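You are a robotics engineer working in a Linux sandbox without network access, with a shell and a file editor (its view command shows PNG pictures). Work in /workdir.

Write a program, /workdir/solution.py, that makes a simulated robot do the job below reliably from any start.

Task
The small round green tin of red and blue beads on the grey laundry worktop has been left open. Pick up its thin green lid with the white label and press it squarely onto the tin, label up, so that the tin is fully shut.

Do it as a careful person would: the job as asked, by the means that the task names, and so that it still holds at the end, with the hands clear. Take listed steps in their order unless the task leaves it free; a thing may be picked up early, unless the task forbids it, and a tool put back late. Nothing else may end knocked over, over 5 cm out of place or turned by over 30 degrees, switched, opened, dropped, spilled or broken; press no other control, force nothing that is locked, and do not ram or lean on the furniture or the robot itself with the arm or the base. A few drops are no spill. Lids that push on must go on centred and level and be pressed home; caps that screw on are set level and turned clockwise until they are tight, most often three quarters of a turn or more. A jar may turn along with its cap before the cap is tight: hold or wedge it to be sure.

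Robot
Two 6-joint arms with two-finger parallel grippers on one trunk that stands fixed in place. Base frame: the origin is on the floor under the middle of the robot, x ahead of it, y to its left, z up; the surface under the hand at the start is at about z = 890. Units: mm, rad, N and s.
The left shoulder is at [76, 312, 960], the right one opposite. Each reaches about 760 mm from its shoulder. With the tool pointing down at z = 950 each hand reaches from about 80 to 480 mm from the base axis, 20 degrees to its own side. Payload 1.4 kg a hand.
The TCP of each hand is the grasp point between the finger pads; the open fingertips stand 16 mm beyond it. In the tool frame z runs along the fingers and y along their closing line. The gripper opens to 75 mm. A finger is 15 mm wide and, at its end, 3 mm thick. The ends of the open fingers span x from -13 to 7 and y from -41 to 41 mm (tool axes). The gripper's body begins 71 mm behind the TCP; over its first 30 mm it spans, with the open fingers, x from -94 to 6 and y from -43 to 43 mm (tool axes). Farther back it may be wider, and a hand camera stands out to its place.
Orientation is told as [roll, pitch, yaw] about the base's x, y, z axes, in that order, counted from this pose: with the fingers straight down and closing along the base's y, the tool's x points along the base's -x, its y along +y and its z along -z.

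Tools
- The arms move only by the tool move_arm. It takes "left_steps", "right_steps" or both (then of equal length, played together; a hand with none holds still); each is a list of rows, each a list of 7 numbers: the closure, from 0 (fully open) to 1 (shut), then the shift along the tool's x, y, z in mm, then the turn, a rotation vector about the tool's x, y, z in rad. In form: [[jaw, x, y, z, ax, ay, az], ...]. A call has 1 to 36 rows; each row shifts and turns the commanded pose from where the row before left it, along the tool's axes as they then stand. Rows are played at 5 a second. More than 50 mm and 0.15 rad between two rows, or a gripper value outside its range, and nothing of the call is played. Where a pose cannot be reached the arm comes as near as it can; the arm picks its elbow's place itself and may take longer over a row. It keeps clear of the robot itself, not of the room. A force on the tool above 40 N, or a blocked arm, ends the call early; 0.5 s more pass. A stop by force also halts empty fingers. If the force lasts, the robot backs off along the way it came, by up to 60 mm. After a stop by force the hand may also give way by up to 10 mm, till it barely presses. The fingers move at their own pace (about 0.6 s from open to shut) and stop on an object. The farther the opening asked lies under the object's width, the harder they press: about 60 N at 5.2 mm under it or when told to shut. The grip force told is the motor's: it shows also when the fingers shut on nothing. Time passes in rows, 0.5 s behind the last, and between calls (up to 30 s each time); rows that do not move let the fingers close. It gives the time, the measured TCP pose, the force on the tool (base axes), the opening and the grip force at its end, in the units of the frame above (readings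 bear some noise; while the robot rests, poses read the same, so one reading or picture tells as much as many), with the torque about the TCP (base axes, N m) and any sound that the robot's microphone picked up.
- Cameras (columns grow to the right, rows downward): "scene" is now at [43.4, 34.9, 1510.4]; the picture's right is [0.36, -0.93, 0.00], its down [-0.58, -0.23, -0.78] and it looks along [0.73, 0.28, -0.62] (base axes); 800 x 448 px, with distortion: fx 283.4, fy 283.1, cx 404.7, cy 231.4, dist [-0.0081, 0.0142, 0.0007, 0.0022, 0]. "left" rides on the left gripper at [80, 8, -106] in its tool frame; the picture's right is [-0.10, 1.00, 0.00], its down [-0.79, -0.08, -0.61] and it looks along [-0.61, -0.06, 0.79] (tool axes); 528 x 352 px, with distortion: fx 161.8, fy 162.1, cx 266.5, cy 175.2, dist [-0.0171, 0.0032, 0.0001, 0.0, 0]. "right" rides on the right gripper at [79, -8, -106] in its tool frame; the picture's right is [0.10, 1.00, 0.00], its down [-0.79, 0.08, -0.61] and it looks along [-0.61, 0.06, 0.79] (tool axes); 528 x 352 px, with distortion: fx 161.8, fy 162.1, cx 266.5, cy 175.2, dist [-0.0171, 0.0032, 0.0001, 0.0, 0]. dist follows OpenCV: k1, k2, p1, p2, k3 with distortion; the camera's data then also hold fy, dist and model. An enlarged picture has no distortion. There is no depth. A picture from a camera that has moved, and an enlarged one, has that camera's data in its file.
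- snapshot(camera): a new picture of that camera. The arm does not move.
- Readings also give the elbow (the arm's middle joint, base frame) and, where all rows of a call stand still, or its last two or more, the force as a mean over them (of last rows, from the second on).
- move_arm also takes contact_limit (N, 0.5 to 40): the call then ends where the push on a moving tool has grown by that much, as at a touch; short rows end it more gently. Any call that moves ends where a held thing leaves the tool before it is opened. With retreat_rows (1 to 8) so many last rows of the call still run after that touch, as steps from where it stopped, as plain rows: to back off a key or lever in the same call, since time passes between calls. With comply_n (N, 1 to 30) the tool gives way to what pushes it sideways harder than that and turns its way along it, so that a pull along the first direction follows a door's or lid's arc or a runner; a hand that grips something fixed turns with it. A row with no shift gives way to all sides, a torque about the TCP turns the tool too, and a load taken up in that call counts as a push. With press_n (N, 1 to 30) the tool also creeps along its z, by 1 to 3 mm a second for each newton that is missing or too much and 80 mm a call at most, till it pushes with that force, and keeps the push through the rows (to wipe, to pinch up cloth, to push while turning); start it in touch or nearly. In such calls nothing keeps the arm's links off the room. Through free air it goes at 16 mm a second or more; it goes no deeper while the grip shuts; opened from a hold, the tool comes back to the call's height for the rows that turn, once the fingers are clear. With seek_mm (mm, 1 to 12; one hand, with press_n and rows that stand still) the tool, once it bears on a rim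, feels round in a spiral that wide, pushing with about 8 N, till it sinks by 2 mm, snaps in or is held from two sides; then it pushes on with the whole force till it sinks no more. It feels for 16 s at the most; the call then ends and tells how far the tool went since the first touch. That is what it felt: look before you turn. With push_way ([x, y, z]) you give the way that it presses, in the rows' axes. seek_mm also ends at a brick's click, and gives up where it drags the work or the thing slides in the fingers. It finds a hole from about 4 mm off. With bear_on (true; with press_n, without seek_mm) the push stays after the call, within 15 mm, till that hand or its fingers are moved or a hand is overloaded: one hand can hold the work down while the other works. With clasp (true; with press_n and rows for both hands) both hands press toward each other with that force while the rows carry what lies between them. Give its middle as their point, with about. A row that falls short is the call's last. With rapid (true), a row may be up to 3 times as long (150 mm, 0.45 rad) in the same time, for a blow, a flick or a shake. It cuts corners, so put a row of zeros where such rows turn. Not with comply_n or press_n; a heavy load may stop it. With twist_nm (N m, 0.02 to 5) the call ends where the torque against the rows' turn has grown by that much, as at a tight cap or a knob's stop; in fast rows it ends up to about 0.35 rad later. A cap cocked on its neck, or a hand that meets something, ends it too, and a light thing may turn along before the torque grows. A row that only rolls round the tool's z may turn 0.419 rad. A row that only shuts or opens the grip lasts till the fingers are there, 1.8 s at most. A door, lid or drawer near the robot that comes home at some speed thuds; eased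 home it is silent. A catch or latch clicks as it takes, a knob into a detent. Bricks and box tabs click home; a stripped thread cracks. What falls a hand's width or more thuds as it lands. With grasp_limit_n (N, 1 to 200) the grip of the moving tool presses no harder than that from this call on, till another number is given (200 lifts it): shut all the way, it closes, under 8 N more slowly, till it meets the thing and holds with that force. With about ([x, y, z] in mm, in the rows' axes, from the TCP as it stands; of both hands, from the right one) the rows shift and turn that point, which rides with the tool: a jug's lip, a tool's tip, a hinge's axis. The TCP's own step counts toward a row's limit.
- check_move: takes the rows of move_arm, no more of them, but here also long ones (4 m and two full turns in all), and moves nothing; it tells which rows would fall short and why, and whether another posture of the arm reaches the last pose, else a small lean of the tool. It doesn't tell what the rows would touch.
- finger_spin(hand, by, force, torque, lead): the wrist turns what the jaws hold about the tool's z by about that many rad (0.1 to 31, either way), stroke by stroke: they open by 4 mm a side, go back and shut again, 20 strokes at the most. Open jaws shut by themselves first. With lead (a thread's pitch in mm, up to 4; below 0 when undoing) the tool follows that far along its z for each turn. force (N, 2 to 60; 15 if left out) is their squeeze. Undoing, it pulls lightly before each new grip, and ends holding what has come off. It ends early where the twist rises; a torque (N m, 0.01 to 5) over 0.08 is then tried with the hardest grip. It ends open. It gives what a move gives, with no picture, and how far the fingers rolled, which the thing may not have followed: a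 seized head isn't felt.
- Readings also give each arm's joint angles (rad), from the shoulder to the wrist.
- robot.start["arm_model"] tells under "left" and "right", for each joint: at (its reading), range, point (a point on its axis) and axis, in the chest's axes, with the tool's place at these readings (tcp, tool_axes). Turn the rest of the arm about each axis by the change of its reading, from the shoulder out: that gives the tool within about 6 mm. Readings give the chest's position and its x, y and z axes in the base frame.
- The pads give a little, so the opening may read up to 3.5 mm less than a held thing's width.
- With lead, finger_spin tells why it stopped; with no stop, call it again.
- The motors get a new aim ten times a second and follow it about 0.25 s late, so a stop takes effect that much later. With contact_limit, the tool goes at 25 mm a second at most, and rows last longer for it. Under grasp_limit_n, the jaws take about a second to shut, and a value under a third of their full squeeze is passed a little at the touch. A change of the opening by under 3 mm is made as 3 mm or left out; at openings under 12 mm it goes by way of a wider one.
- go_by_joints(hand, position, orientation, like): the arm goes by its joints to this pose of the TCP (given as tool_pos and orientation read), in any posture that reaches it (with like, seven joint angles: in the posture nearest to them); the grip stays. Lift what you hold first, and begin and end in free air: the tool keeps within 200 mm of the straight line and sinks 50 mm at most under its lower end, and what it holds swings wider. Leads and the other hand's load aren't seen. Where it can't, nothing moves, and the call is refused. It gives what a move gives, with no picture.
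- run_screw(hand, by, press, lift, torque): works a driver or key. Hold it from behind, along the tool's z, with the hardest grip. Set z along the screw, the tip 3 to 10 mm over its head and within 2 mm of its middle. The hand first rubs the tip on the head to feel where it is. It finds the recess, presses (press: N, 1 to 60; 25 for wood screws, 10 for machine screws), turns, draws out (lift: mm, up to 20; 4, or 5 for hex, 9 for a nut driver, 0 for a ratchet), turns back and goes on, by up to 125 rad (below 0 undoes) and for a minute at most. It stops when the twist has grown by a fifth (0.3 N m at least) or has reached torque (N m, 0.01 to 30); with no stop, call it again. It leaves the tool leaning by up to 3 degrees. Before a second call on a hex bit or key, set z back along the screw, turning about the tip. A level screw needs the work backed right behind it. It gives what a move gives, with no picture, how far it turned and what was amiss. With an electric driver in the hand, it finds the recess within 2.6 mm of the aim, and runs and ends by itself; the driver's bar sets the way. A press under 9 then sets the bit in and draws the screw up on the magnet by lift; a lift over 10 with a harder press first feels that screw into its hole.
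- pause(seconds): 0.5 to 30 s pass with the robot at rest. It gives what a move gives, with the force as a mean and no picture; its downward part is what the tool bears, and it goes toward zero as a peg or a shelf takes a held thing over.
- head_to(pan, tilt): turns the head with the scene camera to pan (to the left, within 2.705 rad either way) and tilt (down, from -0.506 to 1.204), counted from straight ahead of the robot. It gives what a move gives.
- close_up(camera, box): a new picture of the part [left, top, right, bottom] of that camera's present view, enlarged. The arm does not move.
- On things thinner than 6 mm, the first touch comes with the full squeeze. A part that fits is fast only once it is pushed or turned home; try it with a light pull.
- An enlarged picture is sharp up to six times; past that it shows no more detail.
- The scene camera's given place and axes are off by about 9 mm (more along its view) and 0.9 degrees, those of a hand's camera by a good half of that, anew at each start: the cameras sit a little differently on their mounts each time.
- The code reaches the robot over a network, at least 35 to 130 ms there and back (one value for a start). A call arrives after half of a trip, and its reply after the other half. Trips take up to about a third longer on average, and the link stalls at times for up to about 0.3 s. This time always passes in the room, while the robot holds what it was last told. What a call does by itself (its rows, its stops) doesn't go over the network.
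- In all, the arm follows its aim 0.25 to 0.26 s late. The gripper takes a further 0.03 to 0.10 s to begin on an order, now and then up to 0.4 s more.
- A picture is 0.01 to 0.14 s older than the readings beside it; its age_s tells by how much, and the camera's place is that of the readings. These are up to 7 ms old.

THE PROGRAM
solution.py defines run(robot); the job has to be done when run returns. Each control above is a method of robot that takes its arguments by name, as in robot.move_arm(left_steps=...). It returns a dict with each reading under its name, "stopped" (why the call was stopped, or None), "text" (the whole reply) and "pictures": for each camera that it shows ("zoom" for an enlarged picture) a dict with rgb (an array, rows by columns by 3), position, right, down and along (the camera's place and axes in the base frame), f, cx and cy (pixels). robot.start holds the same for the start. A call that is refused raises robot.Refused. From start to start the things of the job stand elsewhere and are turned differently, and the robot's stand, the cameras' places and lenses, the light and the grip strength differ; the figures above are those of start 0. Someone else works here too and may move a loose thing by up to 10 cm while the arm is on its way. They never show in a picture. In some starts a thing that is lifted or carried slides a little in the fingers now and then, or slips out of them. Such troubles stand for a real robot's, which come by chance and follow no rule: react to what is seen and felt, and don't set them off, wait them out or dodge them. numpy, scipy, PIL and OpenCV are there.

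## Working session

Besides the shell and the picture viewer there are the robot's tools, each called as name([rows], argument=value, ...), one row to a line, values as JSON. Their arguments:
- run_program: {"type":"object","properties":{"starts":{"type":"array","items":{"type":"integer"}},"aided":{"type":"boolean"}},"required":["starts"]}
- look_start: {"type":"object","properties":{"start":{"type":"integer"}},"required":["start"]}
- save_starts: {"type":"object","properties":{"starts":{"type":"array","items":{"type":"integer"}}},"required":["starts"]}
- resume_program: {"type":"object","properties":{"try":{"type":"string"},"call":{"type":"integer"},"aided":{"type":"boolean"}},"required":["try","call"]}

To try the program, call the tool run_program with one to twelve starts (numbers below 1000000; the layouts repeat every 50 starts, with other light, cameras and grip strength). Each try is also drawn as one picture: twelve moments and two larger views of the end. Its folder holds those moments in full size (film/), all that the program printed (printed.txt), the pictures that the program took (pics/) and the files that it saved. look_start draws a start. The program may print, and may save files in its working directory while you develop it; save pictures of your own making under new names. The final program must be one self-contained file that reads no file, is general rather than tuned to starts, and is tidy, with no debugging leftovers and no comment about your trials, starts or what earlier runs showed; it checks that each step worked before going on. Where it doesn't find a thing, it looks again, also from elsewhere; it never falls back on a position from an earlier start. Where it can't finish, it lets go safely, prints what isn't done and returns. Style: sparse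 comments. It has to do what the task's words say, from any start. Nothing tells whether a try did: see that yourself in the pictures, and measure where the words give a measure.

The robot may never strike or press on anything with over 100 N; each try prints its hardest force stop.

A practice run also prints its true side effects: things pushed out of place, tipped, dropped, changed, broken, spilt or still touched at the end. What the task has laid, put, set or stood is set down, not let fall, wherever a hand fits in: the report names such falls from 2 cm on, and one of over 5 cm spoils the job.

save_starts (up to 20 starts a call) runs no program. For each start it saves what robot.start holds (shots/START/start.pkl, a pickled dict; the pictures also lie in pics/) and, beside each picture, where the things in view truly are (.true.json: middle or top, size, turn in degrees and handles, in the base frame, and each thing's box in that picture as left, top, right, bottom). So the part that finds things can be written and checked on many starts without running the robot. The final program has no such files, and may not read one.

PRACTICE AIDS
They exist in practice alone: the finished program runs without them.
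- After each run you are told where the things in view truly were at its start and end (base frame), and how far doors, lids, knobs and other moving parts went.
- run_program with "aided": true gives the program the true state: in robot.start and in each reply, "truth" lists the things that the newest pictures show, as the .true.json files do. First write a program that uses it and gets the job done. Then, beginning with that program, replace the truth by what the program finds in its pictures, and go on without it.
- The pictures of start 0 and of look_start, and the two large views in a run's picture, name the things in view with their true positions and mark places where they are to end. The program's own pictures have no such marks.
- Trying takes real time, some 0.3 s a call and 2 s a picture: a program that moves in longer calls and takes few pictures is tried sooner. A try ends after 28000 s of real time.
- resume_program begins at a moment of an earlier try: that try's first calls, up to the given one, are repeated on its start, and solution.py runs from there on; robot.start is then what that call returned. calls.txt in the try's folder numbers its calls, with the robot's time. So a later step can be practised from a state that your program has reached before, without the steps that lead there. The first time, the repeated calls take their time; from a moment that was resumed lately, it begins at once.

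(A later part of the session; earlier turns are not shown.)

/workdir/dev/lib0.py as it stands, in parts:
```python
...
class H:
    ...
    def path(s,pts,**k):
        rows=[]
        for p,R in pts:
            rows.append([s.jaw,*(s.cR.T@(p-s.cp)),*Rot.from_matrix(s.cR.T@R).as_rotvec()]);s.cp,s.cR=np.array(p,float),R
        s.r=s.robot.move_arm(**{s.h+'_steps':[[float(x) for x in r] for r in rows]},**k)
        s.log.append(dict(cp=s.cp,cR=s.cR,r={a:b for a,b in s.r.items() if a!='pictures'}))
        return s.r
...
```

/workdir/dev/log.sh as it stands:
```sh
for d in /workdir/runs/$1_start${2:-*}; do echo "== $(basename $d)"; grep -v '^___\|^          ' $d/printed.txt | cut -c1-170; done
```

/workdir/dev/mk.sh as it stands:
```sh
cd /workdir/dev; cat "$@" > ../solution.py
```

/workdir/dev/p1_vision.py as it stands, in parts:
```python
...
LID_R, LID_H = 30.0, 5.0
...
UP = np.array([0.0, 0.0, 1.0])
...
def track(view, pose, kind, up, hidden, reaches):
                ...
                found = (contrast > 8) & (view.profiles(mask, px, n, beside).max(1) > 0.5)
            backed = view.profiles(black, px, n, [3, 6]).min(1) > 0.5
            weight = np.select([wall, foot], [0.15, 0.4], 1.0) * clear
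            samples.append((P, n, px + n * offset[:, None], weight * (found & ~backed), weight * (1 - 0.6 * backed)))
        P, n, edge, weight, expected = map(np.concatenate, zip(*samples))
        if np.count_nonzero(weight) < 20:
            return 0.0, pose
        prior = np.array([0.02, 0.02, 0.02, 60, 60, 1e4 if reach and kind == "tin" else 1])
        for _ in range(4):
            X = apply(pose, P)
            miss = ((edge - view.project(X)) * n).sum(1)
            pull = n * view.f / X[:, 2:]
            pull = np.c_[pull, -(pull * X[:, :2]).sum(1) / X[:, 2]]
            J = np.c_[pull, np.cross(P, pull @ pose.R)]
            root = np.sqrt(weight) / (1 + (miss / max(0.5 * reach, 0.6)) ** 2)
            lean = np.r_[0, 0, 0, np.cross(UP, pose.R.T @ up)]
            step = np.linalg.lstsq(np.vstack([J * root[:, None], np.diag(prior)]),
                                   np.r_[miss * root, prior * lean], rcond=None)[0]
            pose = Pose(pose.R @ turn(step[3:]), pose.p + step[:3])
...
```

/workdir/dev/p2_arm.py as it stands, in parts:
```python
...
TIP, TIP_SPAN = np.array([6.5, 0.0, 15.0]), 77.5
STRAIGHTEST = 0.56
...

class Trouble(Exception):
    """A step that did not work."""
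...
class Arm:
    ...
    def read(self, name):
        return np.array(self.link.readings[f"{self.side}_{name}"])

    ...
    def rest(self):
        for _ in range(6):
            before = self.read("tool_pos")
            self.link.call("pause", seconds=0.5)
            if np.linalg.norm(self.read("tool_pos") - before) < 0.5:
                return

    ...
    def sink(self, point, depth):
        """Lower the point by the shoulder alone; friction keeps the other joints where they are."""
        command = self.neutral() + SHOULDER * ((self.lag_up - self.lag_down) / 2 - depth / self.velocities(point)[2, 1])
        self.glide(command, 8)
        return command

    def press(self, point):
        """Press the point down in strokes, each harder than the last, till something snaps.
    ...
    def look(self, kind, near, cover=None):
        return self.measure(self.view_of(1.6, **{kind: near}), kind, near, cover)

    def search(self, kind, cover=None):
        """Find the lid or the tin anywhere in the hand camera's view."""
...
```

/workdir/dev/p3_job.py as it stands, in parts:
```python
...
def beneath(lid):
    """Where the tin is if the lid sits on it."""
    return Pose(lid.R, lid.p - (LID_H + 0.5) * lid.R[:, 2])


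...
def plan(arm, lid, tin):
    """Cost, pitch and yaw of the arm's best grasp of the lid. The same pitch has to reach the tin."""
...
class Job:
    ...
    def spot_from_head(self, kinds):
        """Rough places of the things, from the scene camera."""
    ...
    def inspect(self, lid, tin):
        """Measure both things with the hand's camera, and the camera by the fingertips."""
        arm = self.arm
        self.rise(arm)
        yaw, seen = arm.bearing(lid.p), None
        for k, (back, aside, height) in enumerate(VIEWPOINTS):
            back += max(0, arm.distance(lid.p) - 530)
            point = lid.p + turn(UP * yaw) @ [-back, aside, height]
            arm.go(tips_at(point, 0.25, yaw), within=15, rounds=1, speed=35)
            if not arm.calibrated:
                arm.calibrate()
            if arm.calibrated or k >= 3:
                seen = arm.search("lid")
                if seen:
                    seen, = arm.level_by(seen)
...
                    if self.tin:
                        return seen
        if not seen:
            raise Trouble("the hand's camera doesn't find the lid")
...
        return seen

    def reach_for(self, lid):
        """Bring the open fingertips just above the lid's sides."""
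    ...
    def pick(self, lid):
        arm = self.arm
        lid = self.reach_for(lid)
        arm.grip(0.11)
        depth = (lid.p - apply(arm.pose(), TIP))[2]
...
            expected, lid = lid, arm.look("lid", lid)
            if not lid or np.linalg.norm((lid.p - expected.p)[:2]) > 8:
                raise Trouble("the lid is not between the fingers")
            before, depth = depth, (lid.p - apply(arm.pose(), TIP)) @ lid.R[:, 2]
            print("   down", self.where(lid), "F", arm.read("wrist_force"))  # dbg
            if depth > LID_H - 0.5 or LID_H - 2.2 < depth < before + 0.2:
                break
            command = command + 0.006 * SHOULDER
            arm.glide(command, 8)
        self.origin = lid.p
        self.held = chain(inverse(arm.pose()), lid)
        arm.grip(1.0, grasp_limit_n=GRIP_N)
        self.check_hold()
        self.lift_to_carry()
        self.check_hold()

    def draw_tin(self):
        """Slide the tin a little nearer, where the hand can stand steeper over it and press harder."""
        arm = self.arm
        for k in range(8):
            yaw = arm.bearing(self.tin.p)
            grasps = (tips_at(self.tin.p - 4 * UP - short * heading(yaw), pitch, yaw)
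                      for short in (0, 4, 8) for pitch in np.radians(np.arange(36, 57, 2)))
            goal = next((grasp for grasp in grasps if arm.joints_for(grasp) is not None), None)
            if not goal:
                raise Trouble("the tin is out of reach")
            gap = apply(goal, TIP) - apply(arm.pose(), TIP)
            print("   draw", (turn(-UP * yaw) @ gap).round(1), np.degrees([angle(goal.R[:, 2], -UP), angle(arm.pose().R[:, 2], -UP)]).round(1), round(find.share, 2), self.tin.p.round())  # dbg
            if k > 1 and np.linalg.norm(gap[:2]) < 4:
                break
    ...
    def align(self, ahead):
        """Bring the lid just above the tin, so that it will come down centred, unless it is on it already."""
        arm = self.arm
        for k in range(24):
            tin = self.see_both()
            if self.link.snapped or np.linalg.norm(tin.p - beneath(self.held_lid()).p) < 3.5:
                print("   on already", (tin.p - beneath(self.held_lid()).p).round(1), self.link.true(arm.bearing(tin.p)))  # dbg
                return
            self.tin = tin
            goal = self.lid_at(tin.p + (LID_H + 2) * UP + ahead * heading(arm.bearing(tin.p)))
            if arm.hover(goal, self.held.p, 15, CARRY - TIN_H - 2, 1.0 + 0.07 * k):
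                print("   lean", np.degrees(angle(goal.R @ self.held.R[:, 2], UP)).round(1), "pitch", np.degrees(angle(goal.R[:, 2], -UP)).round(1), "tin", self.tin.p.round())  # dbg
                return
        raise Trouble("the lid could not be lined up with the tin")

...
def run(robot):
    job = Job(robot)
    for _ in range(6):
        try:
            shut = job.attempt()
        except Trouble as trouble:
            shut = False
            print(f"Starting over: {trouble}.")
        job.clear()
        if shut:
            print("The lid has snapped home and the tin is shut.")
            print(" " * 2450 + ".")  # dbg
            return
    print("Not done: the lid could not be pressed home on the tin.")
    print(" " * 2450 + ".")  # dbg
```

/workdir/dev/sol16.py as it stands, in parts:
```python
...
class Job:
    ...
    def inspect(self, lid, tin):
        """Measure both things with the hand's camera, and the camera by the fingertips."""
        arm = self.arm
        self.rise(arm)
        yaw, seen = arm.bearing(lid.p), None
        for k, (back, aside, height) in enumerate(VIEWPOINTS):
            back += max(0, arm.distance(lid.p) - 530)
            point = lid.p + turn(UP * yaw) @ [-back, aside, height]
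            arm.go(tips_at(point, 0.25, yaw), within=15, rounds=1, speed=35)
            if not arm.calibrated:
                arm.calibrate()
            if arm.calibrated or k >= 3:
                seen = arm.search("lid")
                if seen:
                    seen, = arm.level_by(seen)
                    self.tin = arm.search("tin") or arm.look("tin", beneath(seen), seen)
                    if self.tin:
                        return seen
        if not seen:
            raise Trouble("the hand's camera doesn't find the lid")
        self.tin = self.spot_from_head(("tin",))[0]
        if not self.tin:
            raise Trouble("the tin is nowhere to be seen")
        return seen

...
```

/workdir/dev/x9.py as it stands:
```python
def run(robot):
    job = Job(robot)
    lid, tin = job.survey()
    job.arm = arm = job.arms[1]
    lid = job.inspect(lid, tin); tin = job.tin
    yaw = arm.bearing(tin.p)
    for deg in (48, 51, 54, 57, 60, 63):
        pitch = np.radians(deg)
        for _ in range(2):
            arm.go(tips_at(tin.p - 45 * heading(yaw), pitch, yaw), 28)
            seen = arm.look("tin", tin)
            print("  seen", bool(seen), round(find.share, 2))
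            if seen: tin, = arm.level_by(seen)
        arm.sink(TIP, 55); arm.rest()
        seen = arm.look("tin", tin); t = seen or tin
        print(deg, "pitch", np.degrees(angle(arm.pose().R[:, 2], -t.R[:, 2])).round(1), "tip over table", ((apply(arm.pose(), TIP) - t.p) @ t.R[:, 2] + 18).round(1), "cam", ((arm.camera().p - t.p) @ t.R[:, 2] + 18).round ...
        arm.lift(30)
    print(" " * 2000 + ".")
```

```bash
cd /workdir/dev; sh mk.sh p1_vision.py p2_arm.py p3_job.py; sh log.sh 030 | cut -c1-120 | grep -v 'down tip\|mount'
```

```text
== 030_start13
  scene lid [591. -28. 894.] 0.86
  scene tin [659. -34. 907.] 0.91
  plan right [44.  0.] lid [572. -33. 897.] tin [644. -44. 909.]
    hover [13.3  7. ] h 38.3 askew 3.8 sh 0.93 elbow 1.33 gap [ 10.1   7.  -38.3] TRUE [ 59.4 -39.5  18.5]
    hover [1.5 1.5] h 12.0 askew 0.4 sh 0.9 elbow 1.34 gap [  0.2   1.5 -12. ] TRUE [ 59.3 -39.7  18.5]
    hover [-1.4  1.4] h 16.8 askew 0.5 sh 0.92 elbow 1.33 gap [ -3.1   1.4 -16.8] TRUE [ 59.1 -39.9  18.5]
    hover [0.7 0.9] h 12.5 askew 0.6 sh 0.9 elbow 1.34 gap [ -0.6   0.9 -12.5] TRUE [ 59.1 -39.9  18.5]
   hold tip-lid [-0.3 -0.1 -3.9] n [ 0.1 -0. ] z 898.7 sh 0.83 w 58.2 32.2
   hold tip-lid [-0.3 -0.1 -3.9] n [-2.8 -0.2] z 928.9 sh 0.86 w 58.2 32.3
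    hover [2.3 8.9] h 13.0 askew 0.8 sh 0.94 elbow 0.77 gap [  1.6   8.9 -13. ] TRUE [  1.    9.4 -15.5]
    hover [0.8 7.3] h 16.6 askew 0.6 sh 0.92 elbow 0.71 gap [ -0.1   7.3 -16.6] TRUE [ -1.1   7.1 -18.5]
    hover [-0.2 -1.8] h 16.8 askew 0.1 sh 0.93 elbow 0.7 gap [ -1.1  -1.8 -16.8] TRUE [ -0.8  -1.8 -18.5]
    hover [ 0.4 -2.1] h 15.2 askew 0.3 sh 0.9 elbow 0.71 gap [ -0.4  -2.  -15.2] TRUE [ -0.8  -1.8 -17.5]
    hover [ 0.7 -1.9] h 16.2 askew 0.4 sh 0.9 elbow 0.7 gap [ -0.1  -1.9 -16.2] TRUE [ -0.8  -1.8 -18.5]
    hover [-2.7 -0.2] h 29.7 askew 0.2 sh 0.92 elbow 0.66 gap [ -3.9  -0.1 -29.7] TRUE [ -4.5  -0.2 -31.5]
    hover [-2.  -0.1] h 22.2 askew 0.2 sh 0.93 elbow 0.7 gap [ -3.   -0.1 -22.2] TRUE [ -3.6  -0.6 -24.5]
    hover [ 1.8 -0.4] h 11.8 askew 0.3 sh 0.88 elbow 0.72 gap [  1.1  -0.4 -11.8] TRUE [  0.9  -0.4 -13.5]
    hover [-0.1 -0.3] h 16.8 askew 0.2 sh 0.91 elbow 0.71 gap [ -0.9  -0.2 -16.8] TRUE [ -1.3  -0.5 -18.5]
   lean 0.0 pitch 44.4 tin [641. -32. 913.]
   hold tip-lid [-0.4 -0.1 -3.9] n [ 0.3 -0.1] z 918.7 sh 0.83 w 58.2 32.0
    landed [ 0.4  0.1 -1.6] 0.74 TRUE [ 0.   0.  -1.5]
      press 11 lead [ 0.    0.09  0.06  0.17  0.   -0.  ] dq [ 2 -3  1 -6  3  2] False
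    hover [ 1.9 -0.2] h 9.6 askew 0.4 sh 0.89 elbow 0.75 gap [ 1.4 -0.2 -9.6] TRUE [  0.9  -0.4 -11.5]
    hover [0.4 0.1] h 9.8 askew 0.1 sh 0.91 elbow 0.75 gap [-0.1  0.1 -9.8] TRUE [  0.    0.  -11.5]
   lean 0.0 pitch 45.3 tin [642. -29. 913.]
   hold tip-lid [-0.7 -0.1 -3.9] n [ 0.2 -0.2] z 918.9 sh 0.84 w 58.2 31.9
    landed [ 0.3  0.1 -1.5] 0.72 TRUE [ 0.   0.  -1.5]
      press 11 lead [ 0.    0.09  0.06  0.17  0.   -0.  ] dq [ 1 -9  6 -4  3  1] False
    hover [ 0.8 -0.4] h 12.5 askew 1.0 sh 0.89 elbow 0.78 gap [  0.2  -0.4 -12.5] TRUE [  0.    0.  -14.5]
   lean 0.0 pitch 46.3 tin [642. -31. 914.]
   hold tip-lid [-0.7 -0.1 -3.9] n [0.3 0. ] z 918.6 sh 0.82 w 58.2 31.7
    landed [ 0.3  0.1 -1.5] 0.8 TRUE [-0.9  0.4 -1.5]
      press 11 lead [ 0.    0.09  0.06  0.17  0.   -0.  ] dq [  0   0   0 -14  -1   0] False
    hover [-0.7 -0.2] h 14.4 askew 0.1 sh 0.9 elbow 0.79 gap [ -1.4  -0.2 -14.4] TRUE [  0.    0.  -16.5]
   lean 0.0 pitch 46.4 tin [645. -29. 914.]
   hold tip-lid [-0.8 -0.1 -4. ] n [ 0. -0.] z 919.0 sh 0.82 w 58.2 31.2
    landed [ 0.5  0.  -1.7] 0.86 TRUE [ 0.   0.  -1.5]
      press 11 lead [ 0.    0.09  0.06  0.17  0.   -0.  ] dq [  0  -5  13 -21   2   1] False
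    hover [ 2.3 -0.1] h 8.9 askew 0.2 sh 0.83 elbow 0.83 gap [ 1.8 -0.1 -8.9] TRUE [  0.    0.  -10.5]
    hover [ 1.1 -0.1] h 11.3 askew 0.2 sh 0.89 elbow 0.82 gap [  0.5  -0.1 -11.3] TRUE [ -0.9   0.4 -13.5]
    hover [ 0.3 -0. ] h 13.3 askew 0.3 sh 0.89 elbow 0.82 gap [ -0.4  -0.  -13.3] TRUE [ -2.2  -0.1 -15.5]
   lean 0.0 pitch 47.0 tin [645. -27. 913.]
   hold tip-lid [-0.8 -0.1 -4. ] n [ 0.2 -0.2] z 918.8 sh 0.76 w 58.2 31.7
    landed [ 0.3  0.1 -1.5] 0.88 TRUE [-0.9  0.4 -1.5]
      press 11 lead [ 0.    0.09  0.06  0.18  0.   -0.  ] dq [ 1 -8 10 -7  0 -3] False
Starting over: the lid did not snap home.
   seated? along 4.6 side -0.2 w -16.2 tilt 1.4 0.91
  set down at [510. -24. 899.]
  scene lid [530. -28. 894.] 0.85
  scene tin [667. -29. 907.] 0.9
   draw [209.1 -45.3 -76.9] [44.  14.9] 0.88 [649. -36. 909.]
   draw [ -2.3   5.5 -34. ] [44.  47.3] 0.85 [647. -29. 913.]
   draw [ -1.2   1.7 -20.3] [44.  45.8] 0.81 [646. -28. 913.]
   tin held 54.7 [ -2.4  -1.5 -10.6]
   drawn [-33.5 -15.2   0.3]
  scene lid [530. -28. 894.] 0.85
  scene tin [632. -47. 907.] 0.91
  plan right [39.  0.] lid [512. -28. 897.] tin [614. -48. 909.]
    hover [12.7  3.9] h 43.5 askew 3.6 sh 0.95 elbow 1.49 gap [  8.9   3.9 -43.5] TRUE [ 76.3 -68.8  18.5]
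    hover [1.4 0.7] h 15.3 askew 0.2 sh 0.93 elbow 1.52 gap [ -0.3   0.7 -15.3] TRUE [ 76.2 -69.   18.5]
    hover [-0.3 -0.7] h 18.3 askew 0.3 sh 0.93 elbow 1.51 gap [ -2.3  -0.7 -18.3] TRUE [ 76.2 -69.   18.5]
   hold tip-lid [ 1.  -0.1 -3.8] n [0. 0.] z 898.4 sh 0.91 w 58.2 33.5
   hold tip-lid [ 1.2 -0.1 -3.8] n [-2.8 -0.1] z 929.0 sh 0.90 w 58.2 32.9
    hover [ 2.4 -0.6] h 12.2 askew 0.6 sh 0.94 elbow 0.79 gap [  1.7  -0.6 -12.2] TRUE [  1.3   0.5 -14.5]
    hover [ 0.1 -0.4] h 15.3 askew 0.5 sh 0.95 elbow 0.76 gap [ -0.7  -0.4 -15.3] TRUE [ -0.9   0.4 -17.5]
   lean 0.0 pitch 38.8 tin [613. -45. 912.]
   hold tip-lid [ 1.  -0.1 -3.8] n [ 0.1 -0.5] z 918.4 sh 0.93 w 58.2 33.4
    landed [-0.4  0.  -1.2] 0.67 TRUE [-0.9  0.4 -1.5]
      press 13 lead [ 0.    0.1   0.06  0.16  0.   -0.  ] dq [  2   6 -13   5  -2  -4] False
   # 266.5 heard: snap
      press 16 lead [ 0.    0.12  0.08  0.2   0.   -0.  ] dq [  1   6 -11   7   0  -1] True
   seated? along 0.2 side 0.0 w 0.1 tilt 0.3 0.86
The lid has snapped home and the tin is shut.
== 030_start8
  scene tin [632.  37. 907.] 0.91
  scene lid [541.  68. 894.] 0.88
  plan left [37.  0.] lid [519.  70. 895.] tin [602.  39. 908.]
    hover [13.5 -0.8] h 36.3 askew 2.9 sh 0.97 elbow 1.53 gap [  9.9  -0.9 -36.3] TRUE [88.1 11.9 18.5]
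    hover [0.5 0.7] h 10.6 askew 0.5 sh 0.94 elbow 1.54 gap [ -0.8   0.7 -10.6] TRUE [88.1 11.8 18.5]
   hold tip-lid [-0.5 -0.  -3.7] n [0.1 0.2] z 896.5 sh 0.94 w 58.8 34.1
   hold tip-lid [-0.3 -0.  -3.7] n [-3.5  0.1] z 929.8 sh 0.89 w 58.8 33.9
    hover [0.8 6.9] h 15.7 askew 0.7 sh 0.9 elbow 0.76 gap [ -0.2   6.9 -15.7] TRUE [  0.2   6.7 -17.5]
    hover [-0.7 -1.2] h 23.4 askew 0.1 sh 0.89 elbow 0.73 gap [ -1.9  -1.3 -23.4] TRUE [ -2.7  -1.3 -25.5]
    hover [ 1.4 -1.4] h 12.6 askew 0.8 sh 0.95 elbow 0.73 gap [  0.6  -1.4 -12.6] TRUE [  0.9  -1.8 -14.5]
    hover [ 2.1 -1.3] h 14.6 askew 1.1 sh 0.95 elbow 0.72 gap [  1.2  -1.4 -14.6] TRUE [  1.8  -1.4 -16.5]
    hover [ 1.3 -0.3] h 13.6 askew 0.9 sh 0.96 elbow 0.72 gap [  0.5  -0.3 -13.6] TRUE [  1.3  -0.5 -13.5]
    hover [ 2.5 -0.2] h 15.0 askew 1.3 sh 0.97 elbow 0.71 gap [  1.6  -0.2 -15. ] TRUE [  0.9   0.4 -19.5]
    hover [ 2.4 -0.2] h 4.6 askew 1.2 sh 0.93 elbow 0.73 gap [ 2.1 -0.2 -4.6] TRUE [ 2.2 -0.  -6.5]
    hover [ 1.9 -0.1] h 8.7 askew 1.1 sh 0.94 elbow 0.71 gap [ 1.3 -0.1 -8.7] TRUE [  1.3  -0.5 -10.5]
    hover [ 2.5 -0.2] h 9.1 askew 1.2 sh 0.96 elbow 0.72 gap [ 1.9 -0.2 -9.1] TRUE [  2.2  -0.  -11.5]
    hover [ 2.4 -0.2] h 11.0 askew 1.3 sh 0.96 elbow 0.72 gap [  1.7  -0.2 -11. ] TRUE [  1.3  -0.5 -15.5]
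    hover [ 2.3 -0. ] h 15.1 askew 1.4 sh 0.96 elbow 0.71 gap [  1.4  -0.1 -15.1] TRUE [  1.3  -0.5 -17.5]
    hover [ 2.3 -0.2] h 12.0 askew 1.4 sh 0.96 elbow 0.71 gap [  1.5  -0.2 -12. ] TRUE [  1.3  -0.5 -13.5]
    hover [ 2.9 -0.2] h 11.8 askew 1.5 sh 0.97 elbow 0.71 gap [  2.2  -0.2 -11.8] TRUE [  2.2  -0.  -13.5]
    hover [ 0.8 -0.1] h 12.3 askew 1.0 sh 0.95 elbow 0.71 gap [  0.   -0.1 -12.3] TRUE [  0.    0.  -14.5]
   lean 0.0 pitch 37.1 tin [604.  42. 911.]
   hold tip-lid [-0.5  0.  -3.7] n [ 0.4 -0.3] z 916.6 sh 0.91 w 58.8 35.0
    landed [ 3.1 -0.3 -2. ] 0.93 TRUE [ 2.2 -0.  -1.5]
    hover [5.6 0.4] h 8.7 askew 0.5 sh 0.88 elbow 0.76 gap [ 5.1  0.3 -8.7] TRUE [  5.4   0.3 -10.5]
    hover [1.2 0.5] h 15.2 askew 0.3 sh 0.96 elbow 0.71 gap [  0.3   0.5 -15.2] TRUE [  0.9   0.4 -17.5]
    hover [0.5 0.3] h 17.3 askew 0.4 sh 0.93 elbow 0.7 gap [ -0.5   0.3 -17.3] TRUE [  0.    0.  -19.5]
   lean 0.0 pitch 36.6 tin [607.  42. 911.]
   hold tip-lid [-0.5  0.  -3.7] n [ 0.1 -0.3] z 916.9 sh 0.88 w 58.8 34.4
    landed [-0.1  0.1 -1.1] 0.9 TRUE [ 0.   0.  -1.5]
      press 11 lead [ 0.    0.08  0.05  0.13  0.01 -0.  ] dq [  0  -9   9 -14   1   3] False
    hover [ 2. -0.] h 9.7 askew 0.4 sh 0.95 elbow 0.74 gap [ 1.3 -0.  -9.7] TRUE [  1.3  -0.5 -11.5]
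    hover [1.6 0.1] h 7.8 askew 0.2 sh 0.95 elbow 0.76 gap [ 1.1  0.1 -7.8] TRUE [ 1.3 -0.5 -9.5]
    hover [ 2.1 -0. ] h 9.2 askew 0.3 sh 0.94 elbow 0.77 gap [ 1.5 -0.  -9.2] TRUE [  1.3  -0.5 -11.5]
    hover [2.  0.1] h 9.9 askew 0.3 sh 0.96 elbow 0.77 gap [ 1.4  0.1 -9.9] TRUE [  1.3  -0.5 -11.5]
    hover [1.1 0.1] h 12.3 askew 0.3 sh 0.95 elbow 0.76 gap [  0.4   0.1 -12.3] TRUE [  0.    0.  -14.5]
   lean 0.0 pitch 36.8 tin [605.  42. 911.]
   hold tip-lid [-0.5 -0.  -3.7] n [-0.4 -0.3] z 917.1 sh 0.87 w 58.8 34.3
    landed [-0.6  0.2 -0.9] 0.76 TRUE [-0.4  0.9 -1.5]
      press 11 lead [ 0.    0.08  0.05  0.13  0.01 -0.  ] dq [ -1  -7   5 -13   1   3] False
    hover [-0.6  0. ] h 12.7 askew 0.4 sh 0.95 elbow 0.76 gap [ -1.4   0.  -12.7] TRUE [  0.    0.  -14.5]
   lean 0.0 pitch 37.8 tin [606.  40. 911.]
   hold tip-lid [-0.5  0.  -3.8] n [ 0.1 -0.2] z 916.8 sh 0.90 w 58.8 34.5
    landed [ 0.2  0.1 -1. ] 0.86 TRUE [ 0.   0.  -1.5]
      press 11 lead [ 0.    0.08  0.05  0.13  0.01 -0.  ] dq [-2 -6  4  3  0  1] False
    hover [ 3.4 -0.1] h 15.1 askew 1.0 sh 0.96 elbow 0.79 gap [  2.6  -0.1 -15.1] TRUE [  1.3  -0.5 -16.5]
    hover [ 1. -0.] h 17.8 askew 0.5 sh 0.93 elbow 0.78 gap [ -0.   -0.  -17.8] TRUE [ -2.2   0.  -19.5]
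   lean 0.0 pitch 38.0 tin [604.  42. 910.]
   hold tip-lid [-0.5 -0.1 -3.8] n [ 0.1 -0.2] z 916.9 sh 0.89 w 58.8 33.0
    landed [-0.3 -0.1 -1.2] 0.67 TRUE [-1.3  0.5 -1.5]
      press 11 lead [ 0.    0.08  0.05  0.13  0.01 -0.  ] dq [ 0 -6  4 -2  1  3] False
Starting over: the lid did not snap home.
   seated? along 12.5 side -0.0 w -22.1 tilt 1.9 0.79
  set down at [490.  98. 896.]
  scene tin [632.  36. 907.] 0.92
  scene lid [509.  97. 894.] 0.88
   draw [196.3 -16.6 -79.8] [36. 16.] 0.93 [601.  33. 908.]
   draw [ -4.    6.9 -35.3] [36. 40.] 0.6 [604.  40. 911.]
   draw [ -1.1   5.5 -22.2] [36. 38.] 0.66 [605.  43. 911.]
   draw [ -0.7   1.3 -21.8] [36.  37.6] 0.7 [605.  43. 910.]
   tin held 54.6 [ -3.9  -1.5 -10.7]
   drawn [-32.4  14.6   0.4]
  scene tin [596.  51. 907.] 0.92
  scene lid [509.  97. 894.] 0.88
  plan left [31.  0.] lid [488.  96. 895.] tin [569.  50. 908.]
    hover [12.9  1. ] h 41.2 askew 3.6 sh 0.95 elbow 1.56 gap [  8.6   0.9 -41.2] TRUE [91.6 -6.5 18.5]
    hover [2.9 1.6] h 13.1 askew 0.7 sh 0.96 elbow 1.59 gap [  1.2   1.6 -13.1] TRUE [91.5 -6.7 18.5]
    hover [-1.2  1.6] h 19.6 askew 0.6 sh 0.95 elbow 1.57 gap [ -3.7   1.6 -19.6] TRUE [91.5 -7.  18.5]
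    hover [1.4 0.6] h 15.8 askew 0.7 sh 0.95 elbow 1.58 gap [ -0.6   0.6 -15.8] TRUE [91.5 -7.1 18.5]
   hold tip-lid [-3.1 -0.1 -3.5] n [0.1 0.1] z 896.0 sh 0.94 w 58.5 34.9
   hold tip-lid [-3.  -0.1 -3.6] n [-3.9  0. ] z 929.2 sh 0.95 w 58.5 34.1
    hover [1.9 6.4] h 13.0 askew 0.8 sh 0.97 elbow 0.83 gap [  1.    6.4 -13. ] TRUE [  0.5   5.8 -14.5]
    hover [-2.8  5.1] h 22.4 askew 0.7 sh 0.89 elbow 0.82 gap [ -4.1   5.1 -22.4] TRUE [ -4.4   4.6 -24.5]
    hover [ 2.5 -1.2] h 16.3 askew 0.4 sh 0.96 elbow 0.84 gap [  1.4  -1.2 -16.3] TRUE [  0.9  -1.8 -18.5]
    hover [ 1.5 -1.1] h 10.4 askew 0.5 sh 0.95 elbow 0.83 gap [  0.7  -1.1 -10.4] TRUE [  0.9  -1.8 -12.5]
    hover [-0.5 -0.4] h 17.4 askew 0.4 sh 0.95 elbow 0.81 gap [ -1.6  -0.4 -17.4] TRUE [ -1.8  -0.9 -19.5]
   lean 0.0 pitch 30.2 tin [570.  54. 911.]
   hold tip-lid [-3.2 -0.1 -3.4] n [0.5 0. ] z 916.2 sh 0.93 w 58.5 34.6
    landed [-0.2  0.2 -1.3] 0.89 TRUE [ 0.   0.  -1.5]
      press 13 lead [ 0.    0.09  0.06  0.12  0.01 -0.  ] dq [-2 -4 -1  3 -1  1] False
      press 16 lead [ 0.    0.11  0.07  0.15  0.01 -0.  ] dq [ -1   3 -13  13   0   3] False
      press 19 lead [ 0.    0.13  0.08  0.17  0.02 -0.  ] dq [ 0 -3 -1  5  2  3] False
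   # 274.3 heard: snap
      press 22 lead [ 0.    0.15  0.09  0.2   0.02 -0.  ] dq [ 0 -7 10 -1  3  1] True
   seated? along 0.2 side 0.0 w -0.0 tilt 0.2 0.91
The lid has snapped home and the tin is shut.
```

```bash
cd /workdir/dev; python - <<'E'
s=open('p3_job.py').read()
s=s.replace("1.0 + 0.04 * k","1.0 + 0.07 * k")
s=s.replace("self.tin.p - 6 * UP - short","self.tin.p - 4 * UP - short")
s=s.replace('self.tin = arm.search("tin") or arm.look("tin", beneath(seen), seen)','self.tin = arm.search("tin", seen) or arm.look("tin", beneath(seen), seen)')
s=s.replace('''        self.tin = self.spot_from_head(("tin",))[0]
        if not self.tin:
            raise Trouble("the tin is nowhere to be seen")
''','''        self.tin = self.spot_from_head(("tin",))[0] or beneath(seen)
''')
s=s.replace('''        command = arm.sink(TIP, LID_H + 2 - depth)
        for _ in range(5):''','''        command = arm.sink(TIP, 2 - depth)
        for _ in range(7):''')
s=s.replace('print(" " * 2000 + ".")','print(" " * 2450 + ".")')
s=s.replace("for _ in range(4):\n        try:\n            shut","for _ in range(6):\n        try:\n            shut")
open('p3_job.py','w').write(s)
s=open('p2_arm.py').read()
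s=s.replace("STROKES = (13, 16, 19, 22, 25, 28, 32, 37)","STROKES = (17, 22, 26, 30, 36)")
open('p2_arm.py','w').write(s)
E
sh mk.sh p1_vision.py p2_arm.py p3_job.py; python -c "import sys; sys.path.insert(0,'..'); import solution"
cat > brief.sh <<'E'
for d in /workdir/runs/$1_start*; do f=$d/printed.txt; echo "$(basename $d) plan[$(grep '  plan' $f | awk '{printf "%s %s%s ", $2,$3,$4}')] hov $(grep -c hover $f) down $(grep -c 'down tip' $f) land[$(grep landed $f | sed 's/.*landed //; s/ TRUE.*//' | tr '\n' ' ')] press[$(grep '  press' $f | awk '{printf "%s ", $2}')] $(grep 'seated?' $f | tail -1 | cut -c12-60)"; grep 'Starting\|While\|Not done\|not seen\|no tips\|Error\|on already\|   #\|drawn' $f | grep -v 'heard: snap' | cut -c1-140; done
E
```

```text
(no output)
```

run_program(starts=[10,14,15,17,18,20,21,22,24,25,27,28])

```text
start 10: the program ran to its end; ended at 70 s after 68 calls; force stops 0; side effects: none; picture: runs/031_start10/film.png
truly, at the start (base frame, mm): small notions tin middle [562.0, -101.0, 899.0], turned -164.0 degrees; thimble middle [517.0, -250.0, 900.0], turned 90.0 degrees; sock middle [547.0, 345.0, 895.0], its own corners (two of the hem, then the upper outer ends) [[699.0, 463.0, 899.0], [497.0, 420.0, 892.0], [432.0, 182.0, 893.0], [511.0, 168.0, 894.0]], the middle of its top edge [576.0, 388.0, 892.0], 100% lying open; washing machine power button middle [304.0, -300.0, 760.0], slid to -0.0 (shut 0.0, open 2.0); laundry capsule middle [795.0, -233.0, 898.0], turned 151.0 degrees; notions tin lid middle [470.0, 20.0, 892.0], turned 90.0 degrees; washing machine start button middle [304.0, -405.0, 760.0], slid to -0.0 (shut 0.0, open 2.0); laundry capsule middle [793.0, -172.0, 899.0], turned 131.0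 degrees; washing machine program dial middle [296.0, -145.0, 776.0], turned to -0.0 degrees (shut 0.0, open 315.0); washing machine soap drawer middle [387.0, 36.0, 770.0], slid to 0.0 (shut 0.0, open 200.0); laundry capsule middle [800.0, -107.0, 898.0], turned 111.0 degrees; laundry capsule middle [793.0, -50.0, 899.0], turned 90.0 degrees
truly, at the end (base frame, mm): small notions tin middle [560.0, -102.0, 899.0], turned -164.0 degrees; thimble middle [517.0, -250.0, 900.0], turned 90.0 degrees; sock middle [547.0, 345.0, 895.0], its own corners (two of the hem, then the upper outer ends) [[699.0, 463.0, 899.0], [497.0, 420.0, 892.0], [432.0, 182.0, 893.0], [511.0, 168.0, 894.0]], the middle of its top edge [576.0, 388.0, 892.0], 100% lying open; washing machine power button middle [304.0, -300.0, 760.0], slid to -0.0 (shut 0.0, open 2.0); washing machine start button middle [304.0, -405.0, 760.0], slid to -0.0 (shut 0.0, open 2.0); notions tin lid middle [560.0, -102.0, 911.0], turned 72.0 degrees; washing machine program dial middle [296.0, -145.0, 776.0], turned to -0.0 degrees (shut 0.0, open 315.0); washing machine soap drawer middle [387.0, 36.0, 770.0], slid to 0.0 (shut 0.0, open 200.0)
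truly, parts that move: washing machine power button slides from 0 (shut) to 2 (open) mm: -0 at the start, -0 to -0 on the way, -0 at the end; washing machine start button slides from 0 (shut) to 2 (open) mm: -0 at the start, -0 to -0 on the way, -0 at the end; washing machine program dial turns from 0 (shut) to 315 (open) degrees: -0 at the start, -0 to -0 on the way, -0 at the end; washing machine soap drawer slides from 0 (shut) to 200 (open) mm: 0 at the start, 0 to 0 on the way, 0 at the end; washer water valve turns from 0 (shut) to 90 (open) degrees: 0 at the start, 0 to 0 on the way, 0 at the end
6
The lid has snapped home and the tin is shut.
                                                                                                                                                                                                                                                                                                                                                                                                                                                                                                                                                                                                                                                                                                                                                                                                                                                                                                                                                                                                                                                                                                                                                                                                                                                                                                                                                                                                                                                                                                                                                                                                                                                                                                                                                                                                            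                                                                                                                                                                                                                                                                                                                                                                                                                                                                                                                                                                                                                                                                                                                                      .

start 14: the program ran to its end; ended at 74 s after 62 calls; force stops 0; side effects: none; picture: runs/031_start14/film.png
truly, at the start (base frame, mm): small notions tin middle [411.0, -103.0, 899.0], turned 72.0 degrees; thimble middle [517.0, -200.0, 900.0], turned 90.0 degrees; sock middle [547.0, 395.0, 895.0], its own corners (two of the hem, then the upper outer ends) [[699.0, 513.0, 899.0], [497.0, 470.0, 892.0], [432.0, 232.0, 893.0], [511.0, 218.0, 894.0]], the middle of its top edge [576.0, 438.0, 892.0], 100% lying open; notions tin lid middle [470.0, 70.0, 892.0], turned 90.0 degrees; washing machine power button middle [304.0, -250.0, 760.0], slid to -0.0 (shut 0.0, open 2.0); washing machine soap drawer middle [387.0, 86.0, 770.0], slid to 0.0 (shut 0.0, open 200.0); laundry capsule middle [795.0, -183.0, 898.0], turned 151.0 degrees; laundry capsule middle [793.0, -122.0, 899.0], turned 131.0 degrees; washing machine program dial middle [296.0, -95.0, 776.0], turned to -0.0 degrees (shut 0.0, open 315.0); laundry capsule middle [800.0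, -57.0, 898.0], turned 111.0 degrees; laundry capsule middle [793.0, 0.0, 899.0], turned 90.0 degrees
truly, at the end (base frame, mm): small notions tin middle [409.0, -104.0, 899.0], turned 72.0 degrees; thimble middle [517.0, -200.0, 900.0], turned 90.0 degrees; notions tin lid middle [409.0, -104.0, 911.0], turned 77.0 degrees; sock middle [547.0, 395.0, 895.0], its own corners (two of the hem, then the upper outer ends) [[699.0, 513.0, 899.0], [497.0, 470.0, 892.0], [432.0, 232.0, 893.0], [511.0, 218.0, 894.0]], the middle of its top edge [576.0, 438.0, 892.0], 100% lying open; washing machine start button middle [304.0, -355.0, 760.0], slid to -0.0 (shut 0.0, open 2.0); washing machine power button middle [304.0, -250.0, 760.0], slid to -0.0 (shut 0.0, open 2.0); washing machine soap drawer middle [387.0, 86.0, 770.0], slid to 0.0 (shut 0.0, open 200.0); washing machine program dial middle [296.0, -95.0, 776.0], turned to -0.0 degrees (shut 0.0, open 315.0)
truly, parts that move: washing machine power button slides from 0 (shut) to 2 (open) mm: -0 at the start, -0 to -0 on the way, -0 at the end; washing machine soap drawer slides from 0 (shut) to 200 (open) mm: 0 at the start, 0 to 0 on the way, 0 at the end; washing machine program dial turns from 0 (shut) to 315 (open) degrees: -0 at the start, -0 to -0 on the way, -0 at the end; washing machine start button slides from 0 (shut) to 2 (open) mm: -0 at the start, -0 to -0 on the way, -0 at the end; washer water valve turns from 0 (shut) to 90 (open) degrees: 0 at the start, 0 to 0 on the way, 0 at the end
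3
The lid has snapped home and the tin is shut.
                                                                                                                                                                                                                                                                                                                                                                                                                                                                                                                                                                                                                                                                                                                                                                                                                                                                                                                                                                                                                                                                                                                                                                                                                                                                                                                                                                                                                                                                                                                                                                                                                                                                                                                                                                                                                                                                                                                                                                                                                                                                                                                                                                                                                                                                                                                                                                                                                                                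                                                                                                  .

start 15: the program ran to its end; ended at 76 s after 59 calls; force stops 0; side effects: none; picture: runs/031_start15/film.png
truly, at the start (base frame, mm): small notions tin middle [478.0, -112.0, 899.0], turned -62.0 degrees; washing machine power button middle [354.0, -250.0, 760.0], slid to -0.0 (shut 0.0, open 2.0); washing machine start button middle [354.0, -355.0, 760.0], slid to -0.0 (shut 0.0, open 2.0); washing machine program dial middle [346.0, -95.0, 776.0], turned to -0.0 degrees (shut 0.0, open 315.0); washing machine soap drawer middle [437.0, 86.0, 770.0], slid to 0.0 (shut 0.0, open 200.0); thimble middle [567.0, -200.0, 900.0], turned 90.0 degrees; sock middle [597.0, 395.0, 895.0], its own corners (two of the hem, then the upper outer ends) [[749.0, 513.0, 899.0], [547.0, 470.0, 892.0], [482.0, 232.0, 893.0], [561.0, 218.0, 894.0]], the middle of its top edge [626.0, 438.0, 892.0], 100% lying open; notions tin lid middle [520.0, 70.0, 892.0], turned 90.0 degrees
truly, at the end (base frame, mm): small notions tin middle [477.0, -113.0, 899.0], turned -61.0 degrees; washing machine soap drawer middle [437.0, 86.0, 770.0], slid to 0.0 (shut 0.0, open 200.0); notions tin lid middle [477.0, -113.0, 911.0], turned 76.0 degrees; sock middle [597.0, 395.0, 895.0], its own corners (two of the hem, then the upper outer ends) [[749.0, 513.0, 899.0], [547.0, 470.0, 892.0], [482.0, 232.0, 893.0], [561.0, 218.0, 894.0]], the middle of its top edge [626.0, 438.0, 892.0], 100% lying open; thimble middle [567.0, -200.0, 900.0], turned 90.0 degrees; washing machine start button middle [354.0, -355.0, 760.0], slid to -0.0 (shut 0.0, open 2.0); washing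 machine power button middle [354.0, -250.0, 760.0], slid to -0.0 (shut 0.0, open 2.0); washing machine program dial middle [346.0, -95.0, 776.0], turned to -0.0 degrees (shut 0.0, open 315.0)
truly, parts that move: washing machine power button slides from 0 (shut) to 2 (open) mm: -0 at the start, -0 to -0 on the way, -0 at the end; washing machine start button slides from 0 (shut) to 2 (open) mm: -0 at the start, -0 to -0 on the way, -0 at the end; washing machine program dial turns from 0 (shut) to 315 (open) degrees: -0 at the start, -0 to -0 on the way, -0 at the end; washing machine soap drawer slides from 0 (shut) to 200 (open) mm: 0 at the start, 0 to 0 on the way, 0 at the end; washer water valve turns from 0 (shut) to 90 (open) degrees: 0 at the start, 0 to 0 on the way, 0 at the end
9
The lid has snapped home and the tin is shut.
                                                                                                                                                                                                                                                                                                                                                                                                                                                                                                                                                                                                                                                                                                                                                                                                                                                                                                                                                                                                                                                                                                                                                                                                                                                                                                                                                                                                                                                                                                                                                                                                           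                                                                                                                                                                                                                                                                                                                                                                                                                                                                                                                                                                                                                                                                                                                                                                                                                                                                                                                                       .

start 17: the program ran to its end; ended at 72 s after 63 calls; force stops 0; side effects: none; picture: runs/031_start17/film.png
truly, at the start (base frame, mm): small notions tin middle [479.0, -84.0, 899.0], turned -167.0 degrees; washing machine power button middle [354.0, -250.0, 760.0], slid to -0.0 (shut 0.0, open 2.0); washing machine start button middle [354.0, -355.0, 760.0], slid to -0.0 (shut 0.0, open 2.0); washing machine program dial middle [346.0, -95.0, 776.0], turned to -0.0 degrees (shut 0.0, open 315.0); washing machine soap drawer middle [437.0, 86.0, 770.0], slid to 0.0 (shut 0.0, open 200.0); thimble middle [567.0, -200.0, 900.0], turned 90.0 degrees; sock middle [597.0, 395.0, 895.0], its own corners (two of the hem, then the upper outer ends) [[749.0, 513.0, 899.0], [547.0, 470.0, 892.0], [482.0, 232.0, 893.0], [561.0, 218.0, 894.0]], the middle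 of its top edge [626.0, 438.0, 892.0], 100% lying open; notions tin lid middle [520.0, 70.0, 892.0], turned 90.0 degrees
truly, at the end (base frame, mm): small notions tin middle [479.0, -84.0, 899.0], turned -166.0 degrees; washing machine power button middle [354.0, -250.0, 760.0], slid to -0.0 (shut 0.0, open 2.0); washing machine start button middle [354.0, -355.0, 760.0], slid to -0.0 (shut 0.0, open 2.0); washing machine program dial middle [346.0, -95.0, 776.0], turned to -0.0 degrees (shut 0.0, open 315.0); notions tin lid middle [479.0, -84.0, 911.0], turned 74.0 degrees; thimble middle [567.0, -200.0, 900.0], turned 90.0 degrees; sock middle [597.0, 395.0, 895.0], its own corners (two of the hem, then the upper outer ends) [[749.0, 513.0, 899.0], [547.0, 470.0, 892.0], [482.0, 232.0, 893.0], [561.0, 218.0, 894.0]], the middle of its top edge [626.0, 438.0, 892.0], 100% lying open; washing machine soap drawer middle [437.0, 86.0, 770.0], slid to 0.0 (shut 0.0, open 200.0)
truly, parts that move: washing machine power button slides from 0 (shut) to 2 (open) mm: -0 at the start, -0 to -0 on the way, -0 at the end; washing machine start button slides from 0 (shut) to 2 (open) mm: -0 at the start, -0 to -0 on the way, -0 at the end; washing machine program dial turns from 0 (shut) to 315 (open) degrees: -0 at the start, -0 to -0 on the way, -0 at the end; washing machine soap drawer slides from 0 (shut) to 200 (open) mm: 0 at the start, 0 to 0 on the way, 0 at the end; washer water valve turns from 0 (shut) to 90 (open) degrees: 0 at the start, 0 to 0 on the way, 0 at the end
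9
The lid has snapped home and the tin is shut.
                                                                                                                                                                                                                                                                                                                                                                                                                                                                                                                                                                                                                                                                                                                                                                                                                                                                                                                                                                                                                                                                                                                                                                                                                                                                                                                                                                                                                                                                                                                                                                                                                                                                                                                                                                                                                                                                                                                                                                                                                                                                                                                                                                                                                                                                                                                                                                                                                                                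                                                                                                  .

start 18: the program ran to its end; ended at 115 s after 103 calls; force stops 0; side effects: none; picture: runs/031_start18/film.png
truly, at the start (base frame, mm): small notions tin middle [656.0, -198.0, 899.0], turned 50.0 degrees; sock middle [547.0, 295.0, 895.0], its own corners (two of the hem, then the upper outer ends) [[699.0, 413.0, 899.0], [497.0, 370.0, 892.0], [432.0, 132.0, 893.0], [511.0, 118.0, 894.0]], the middle of its top edge [576.0, 338.0, 892.0], 100% lying open; washing machine start button middle [304.0, -455.0, 760.0], slid to -0.0 (shut 0.0, open 2.0); washing machine power button middle [304.0, -350.0, 760.0], slid to -0.0 (shut 0.0, open 2.0); thimble middle [517.0, -300.0, 900.0], turned 90.0 degrees; washing machine program dial middle [296.0, -195.0, 776.0], turned to -0.0 degrees (shut 0.0, open 315.0); notions tin lid middle [470.0, -30.0, 892.0], turned 90.0 degrees; washing machine soap drawer middle [387.0, -14.0, 770.0], slid to 0.0 (shut 0.0, open 200.0)
truly, at the end (base frame, mm): small notions tin middle [659.0, -197.0, 899.0], turned 50.0 degrees; thimble middle [517.0, -300.0, 900.0], turned 90.0 degrees; sock middle [547.0, 295.0, 895.0], its own corners (two of the hem, then the upper outer ends) [[699.0, 413.0, 899.0], [497.0, 370.0, 892.0], [432.0, 132.0, 893.0], [511.0, 118.0, 894.0]], the middle of its top edge [576.0, 338.0, 892.0], 100% lying open; washing machine power button middle [304.0, -350.0, 760.0], slid to -0.0 (shut 0.0, open 2.0); washing machine program dial middle [296.0, -195.0, 776.0], turned to -0.0 degrees (shut 0.0, open 315.0); washing machine start button middle [304.0, -455.0, 760.0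], slid to -0.0 (shut 0.0, open 2.0); notions tin lid middle [659.0, -197.0, 911.0], turned 64.0 degrees; washing machine soap drawer middle [387.0, -14.0, 770.0], slid to 0.0 (shut 0.0, open 200.0)
truly, parts that move: washing machine start button slides from 0 (shut) to 2 (open) mm: -0 at the start, -0 to -0 on the way, -0 at the end; washing machine power button slides from 0 (shut) to 2 (open) mm: -0 at the start, -0 to -0 on the way, -0 at the end; washing machine program dial turns from 0 (shut) to 315 (open) degrees: -0 at the start, -0 to -0 on the way, -0 at the end; washing machine soap drawer slides from 0 (shut) to 200 (open) mm: 0 at the start, 0 to 0 on the way, 0 at the end; washer water valve turns from 0 (shut) to 90 (open) degrees: 0 at the start, 0 to 0 on the way, 0 at the end
4
The lid has snapped home and the tin is shut.
                                                                                                                                                                                                                                                                                                                                                                                                                                                                                                                                                                                                                                                                                                                                                                                                                                                                                                                                                                                                                                                                                                                                                                                                                                                                                                                                                                                                                                                                                                                                                                                                     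                                                                                                                                                                                                                                                                                                                                                                                                                                                                                                                                                                                                                                                                                                                                                                                                                                                                                                                                             .

start 20: the program ran to its end; ended at 73 s after 63 calls; force stops 0; side effects: none; picture: runs/031_start20/film.png
truly, at the start (base frame, mm): small notions tin middle [535.0, -110.0, 899.0], turned -136.0 degrees; thimble middle [517.0, -250.0, 900.0], turned 90.0 degrees; sock middle [547.0, 345.0, 895.0], its own corners (two of the hem, then the upper outer ends) [[699.0, 463.0, 899.0], [497.0, 420.0, 892.0], [432.0, 182.0, 893.0], [511.0, 168.0, 894.0]], the middle of its top edge [576.0, 388.0, 892.0], 100% lying open; washing machine power button middle [304.0, -300.0, 760.0], slid to -0.0 (shut 0.0, open 2.0); laundry capsule middle [795.0, -233.0, 898.0], turned 151.0 degrees; laundry capsule middle [793.0, -172.0, 899.0], turned 131.0 degrees; notions tin lid middle [470.0, 20.0, 892.0], turned 90.0 degrees; washing machine program dial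 middle [296.0, -145.0, 776.0], turned to -0.0 degrees (shut 0.0, open 315.0); washing machine soap drawer middle [387.0, 36.0, 770.0], slid to 0.0 (shut 0.0, open 200.0); laundry capsule middle [800.0, -107.0, 898.0], turned 111.0 degrees; laundry capsule middle [793.0, -50.0, 899.0], turned 90.0 degrees
truly, at the end (base frame, mm): small notions tin middle [535.0, -110.0, 899.0], turned -136.0 degrees; thimble middle [517.0, -250.0, 900.0], turned 90.0 degrees; sock middle [547.0, 345.0, 895.0], its own corners (two of the hem, then the upper outer ends) [[699.0, 463.0, 899.0], [497.0, 420.0, 892.0], [432.0, 182.0, 893.0], [511.0, 168.0, 894.0]], the middle of its top edge [576.0, 388.0, 892.0], 100% lying open; washing machine power button middle [304.0, -300.0, 760.0], slid to -0.0 (shut 0.0, open 2.0); washing machine start button middle [304.0, -405.0, 760.0], slid to -0.0 (shut 0.0, open 2.0); notions tin lid middle [535.0, -110.0, 911.0], turned 74.0 degrees; washing machine program dial middle [296.0, -145.0, 776.0], turned to -0.0 degrees (shut 0.0, open 315.0); washing machine soap drawer middle [387.0, 36.0, 770.0], slid to 0.0 (shut 0.0, open 200.0)
truly, parts that move: washing machine power button slides from 0 (shut) to 2 (open) mm: -0 at the start, -0 to -0 on the way, -0 at the end; washing machine program dial turns from 0 (shut) to 315 (open) degrees: -0 at the start, -0 to -0 on the way, -0 at the end; washing machine soap drawer slides from 0 (shut) to 200 (open) mm: 0 at the start, 0 to 0 on the way, 0 at the end; washing machine start button slides from 0 (shut) to 2 (open) mm: -0 at the start, -0 to -0 on the way, -0 at the end; washer water valve turns from 0 (shut) to 90 (open) degrees: 0 at the start, 0 to 0 on the way, 0 at the end
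1
The lid has snapped home and the tin is shut.
                                                                                                                                                                                                                                                                                                                                                                                                                                                                                                                                                                                                                                                                                                                                                                                                                                                                                                                                                                                                                                                                                                                                                                                                                                                                                                                                                                                                                                                                                                                                                                                                                                                                                                                                                                                                                                                                                                                                                                                                                                                                                                                                                                                                                                                                                                                                                                                                                                                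                                                                                                  .

start 21: the program ran to its end; ended at 65 s after 61 calls; force stops 0; side effects: none; picture: runs/031_start21/film.png
truly, at the start (base frame, mm): small notions tin middle [615.0, -122.0, 899.0], turned -72.0 degrees; thimble middle [517.0, -200.0, 900.0], turned 90.0 degrees; sock middle [547.0, 395.0, 895.0], its own corners (two of the hem, then the upper outer ends) [[699.0, 513.0, 899.0], [497.0, 470.0, 892.0], [432.0, 232.0, 893.0], [511.0, 218.0, 894.0]], the middle of its top edge [576.0, 438.0, 892.0], 100% lying open; notions tin lid middle [470.0, 70.0, 892.0], turned 90.0 degrees; washing machine power button middle [304.0, -250.0, 760.0], slid to -0.0 (shut 0.0, open 2.0); washing machine start button middle [304.0, -355.0, 760.0], slid to -0.0 (shut 0.0, open 2.0); washing machine soap drawer middle [387.0, 86.0, 770.0], slid to 0.0 (shut 0.0, open 200.0); laundry capsule middle [795.0, -183.0, 898.0], turned 151.0 degrees; laundry capsule middle [793.0, -122.0, 899.0], turned 131.0 degrees; washing machine program dial middle [296.0, -95.0, 776.0], turned to -0.0 degrees (shut 0.0, open 315.0); laundry capsule middle [800.0, -57.0, 898.0], turned 111.0 degrees; laundry capsule middle [793.0, 0.0, 899.0], turned 90.0 degrees
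truly, at the end (base frame, mm): small notions tin middle [613.0, -123.0, 899.0], turned -73.0 degrees; thimble middle [517.0, -200.0, 900.0], turned 90.0 degrees; sock middle [547.0, 395.0, 895.0], its own corners (two of the hem, then the upper outer ends) [[699.0, 513.0, 899.0], [497.0, 470.0, 892.0], [432.0, 232.0, 893.0], [511.0, 218.0, 894.0]], the middle of its top edge [576.0, 438.0, 892.0], 100% lying open; washing machine start button middle [304.0, -355.0, 760.0], slid to -0.0 (shut 0.0, open 2.0); washing machine power button middle [304.0, -250.0, 760.0], slid to -0.0 (shut 0.0, open 2.0); washing machine soap drawer middle [387.0, 86.0, 770.0], slid to 0.0 (shut 0.0, open 200.0); notions tin lid middle [613.0, -123.0, 911.0], turned 65.0 degrees; washing machine program dial middle [296.0, -95.0, 776.0], turned to -0.0 degrees (shut 0.0, open 315.0)
truly, parts that move: washing machine power button slides from 0 (shut) to 2 (open) mm: -0 at the start, -0 to -0 on the way, -0 at the end; washing machine start button slides from 0 (shut) to 2 (open) mm: -0 at the start, -0 to -0 on the way, -0 at the end; washing machine soap drawer slides from 0 (shut) to 200 (open) mm: 0 at the start, 0 to 0 on the way, 0 at the end; washing machine program dial turns from 0 (shut) to 315 (open) degrees: -0 at the start, -0 to -0 on the way, -0 at the end; washer water valve turns from 0 (shut) to 90 (open) degrees: 0 at the start, 0 to 0 on the way, 0 at the end
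3
The lid has snapped home and the tin is shut.
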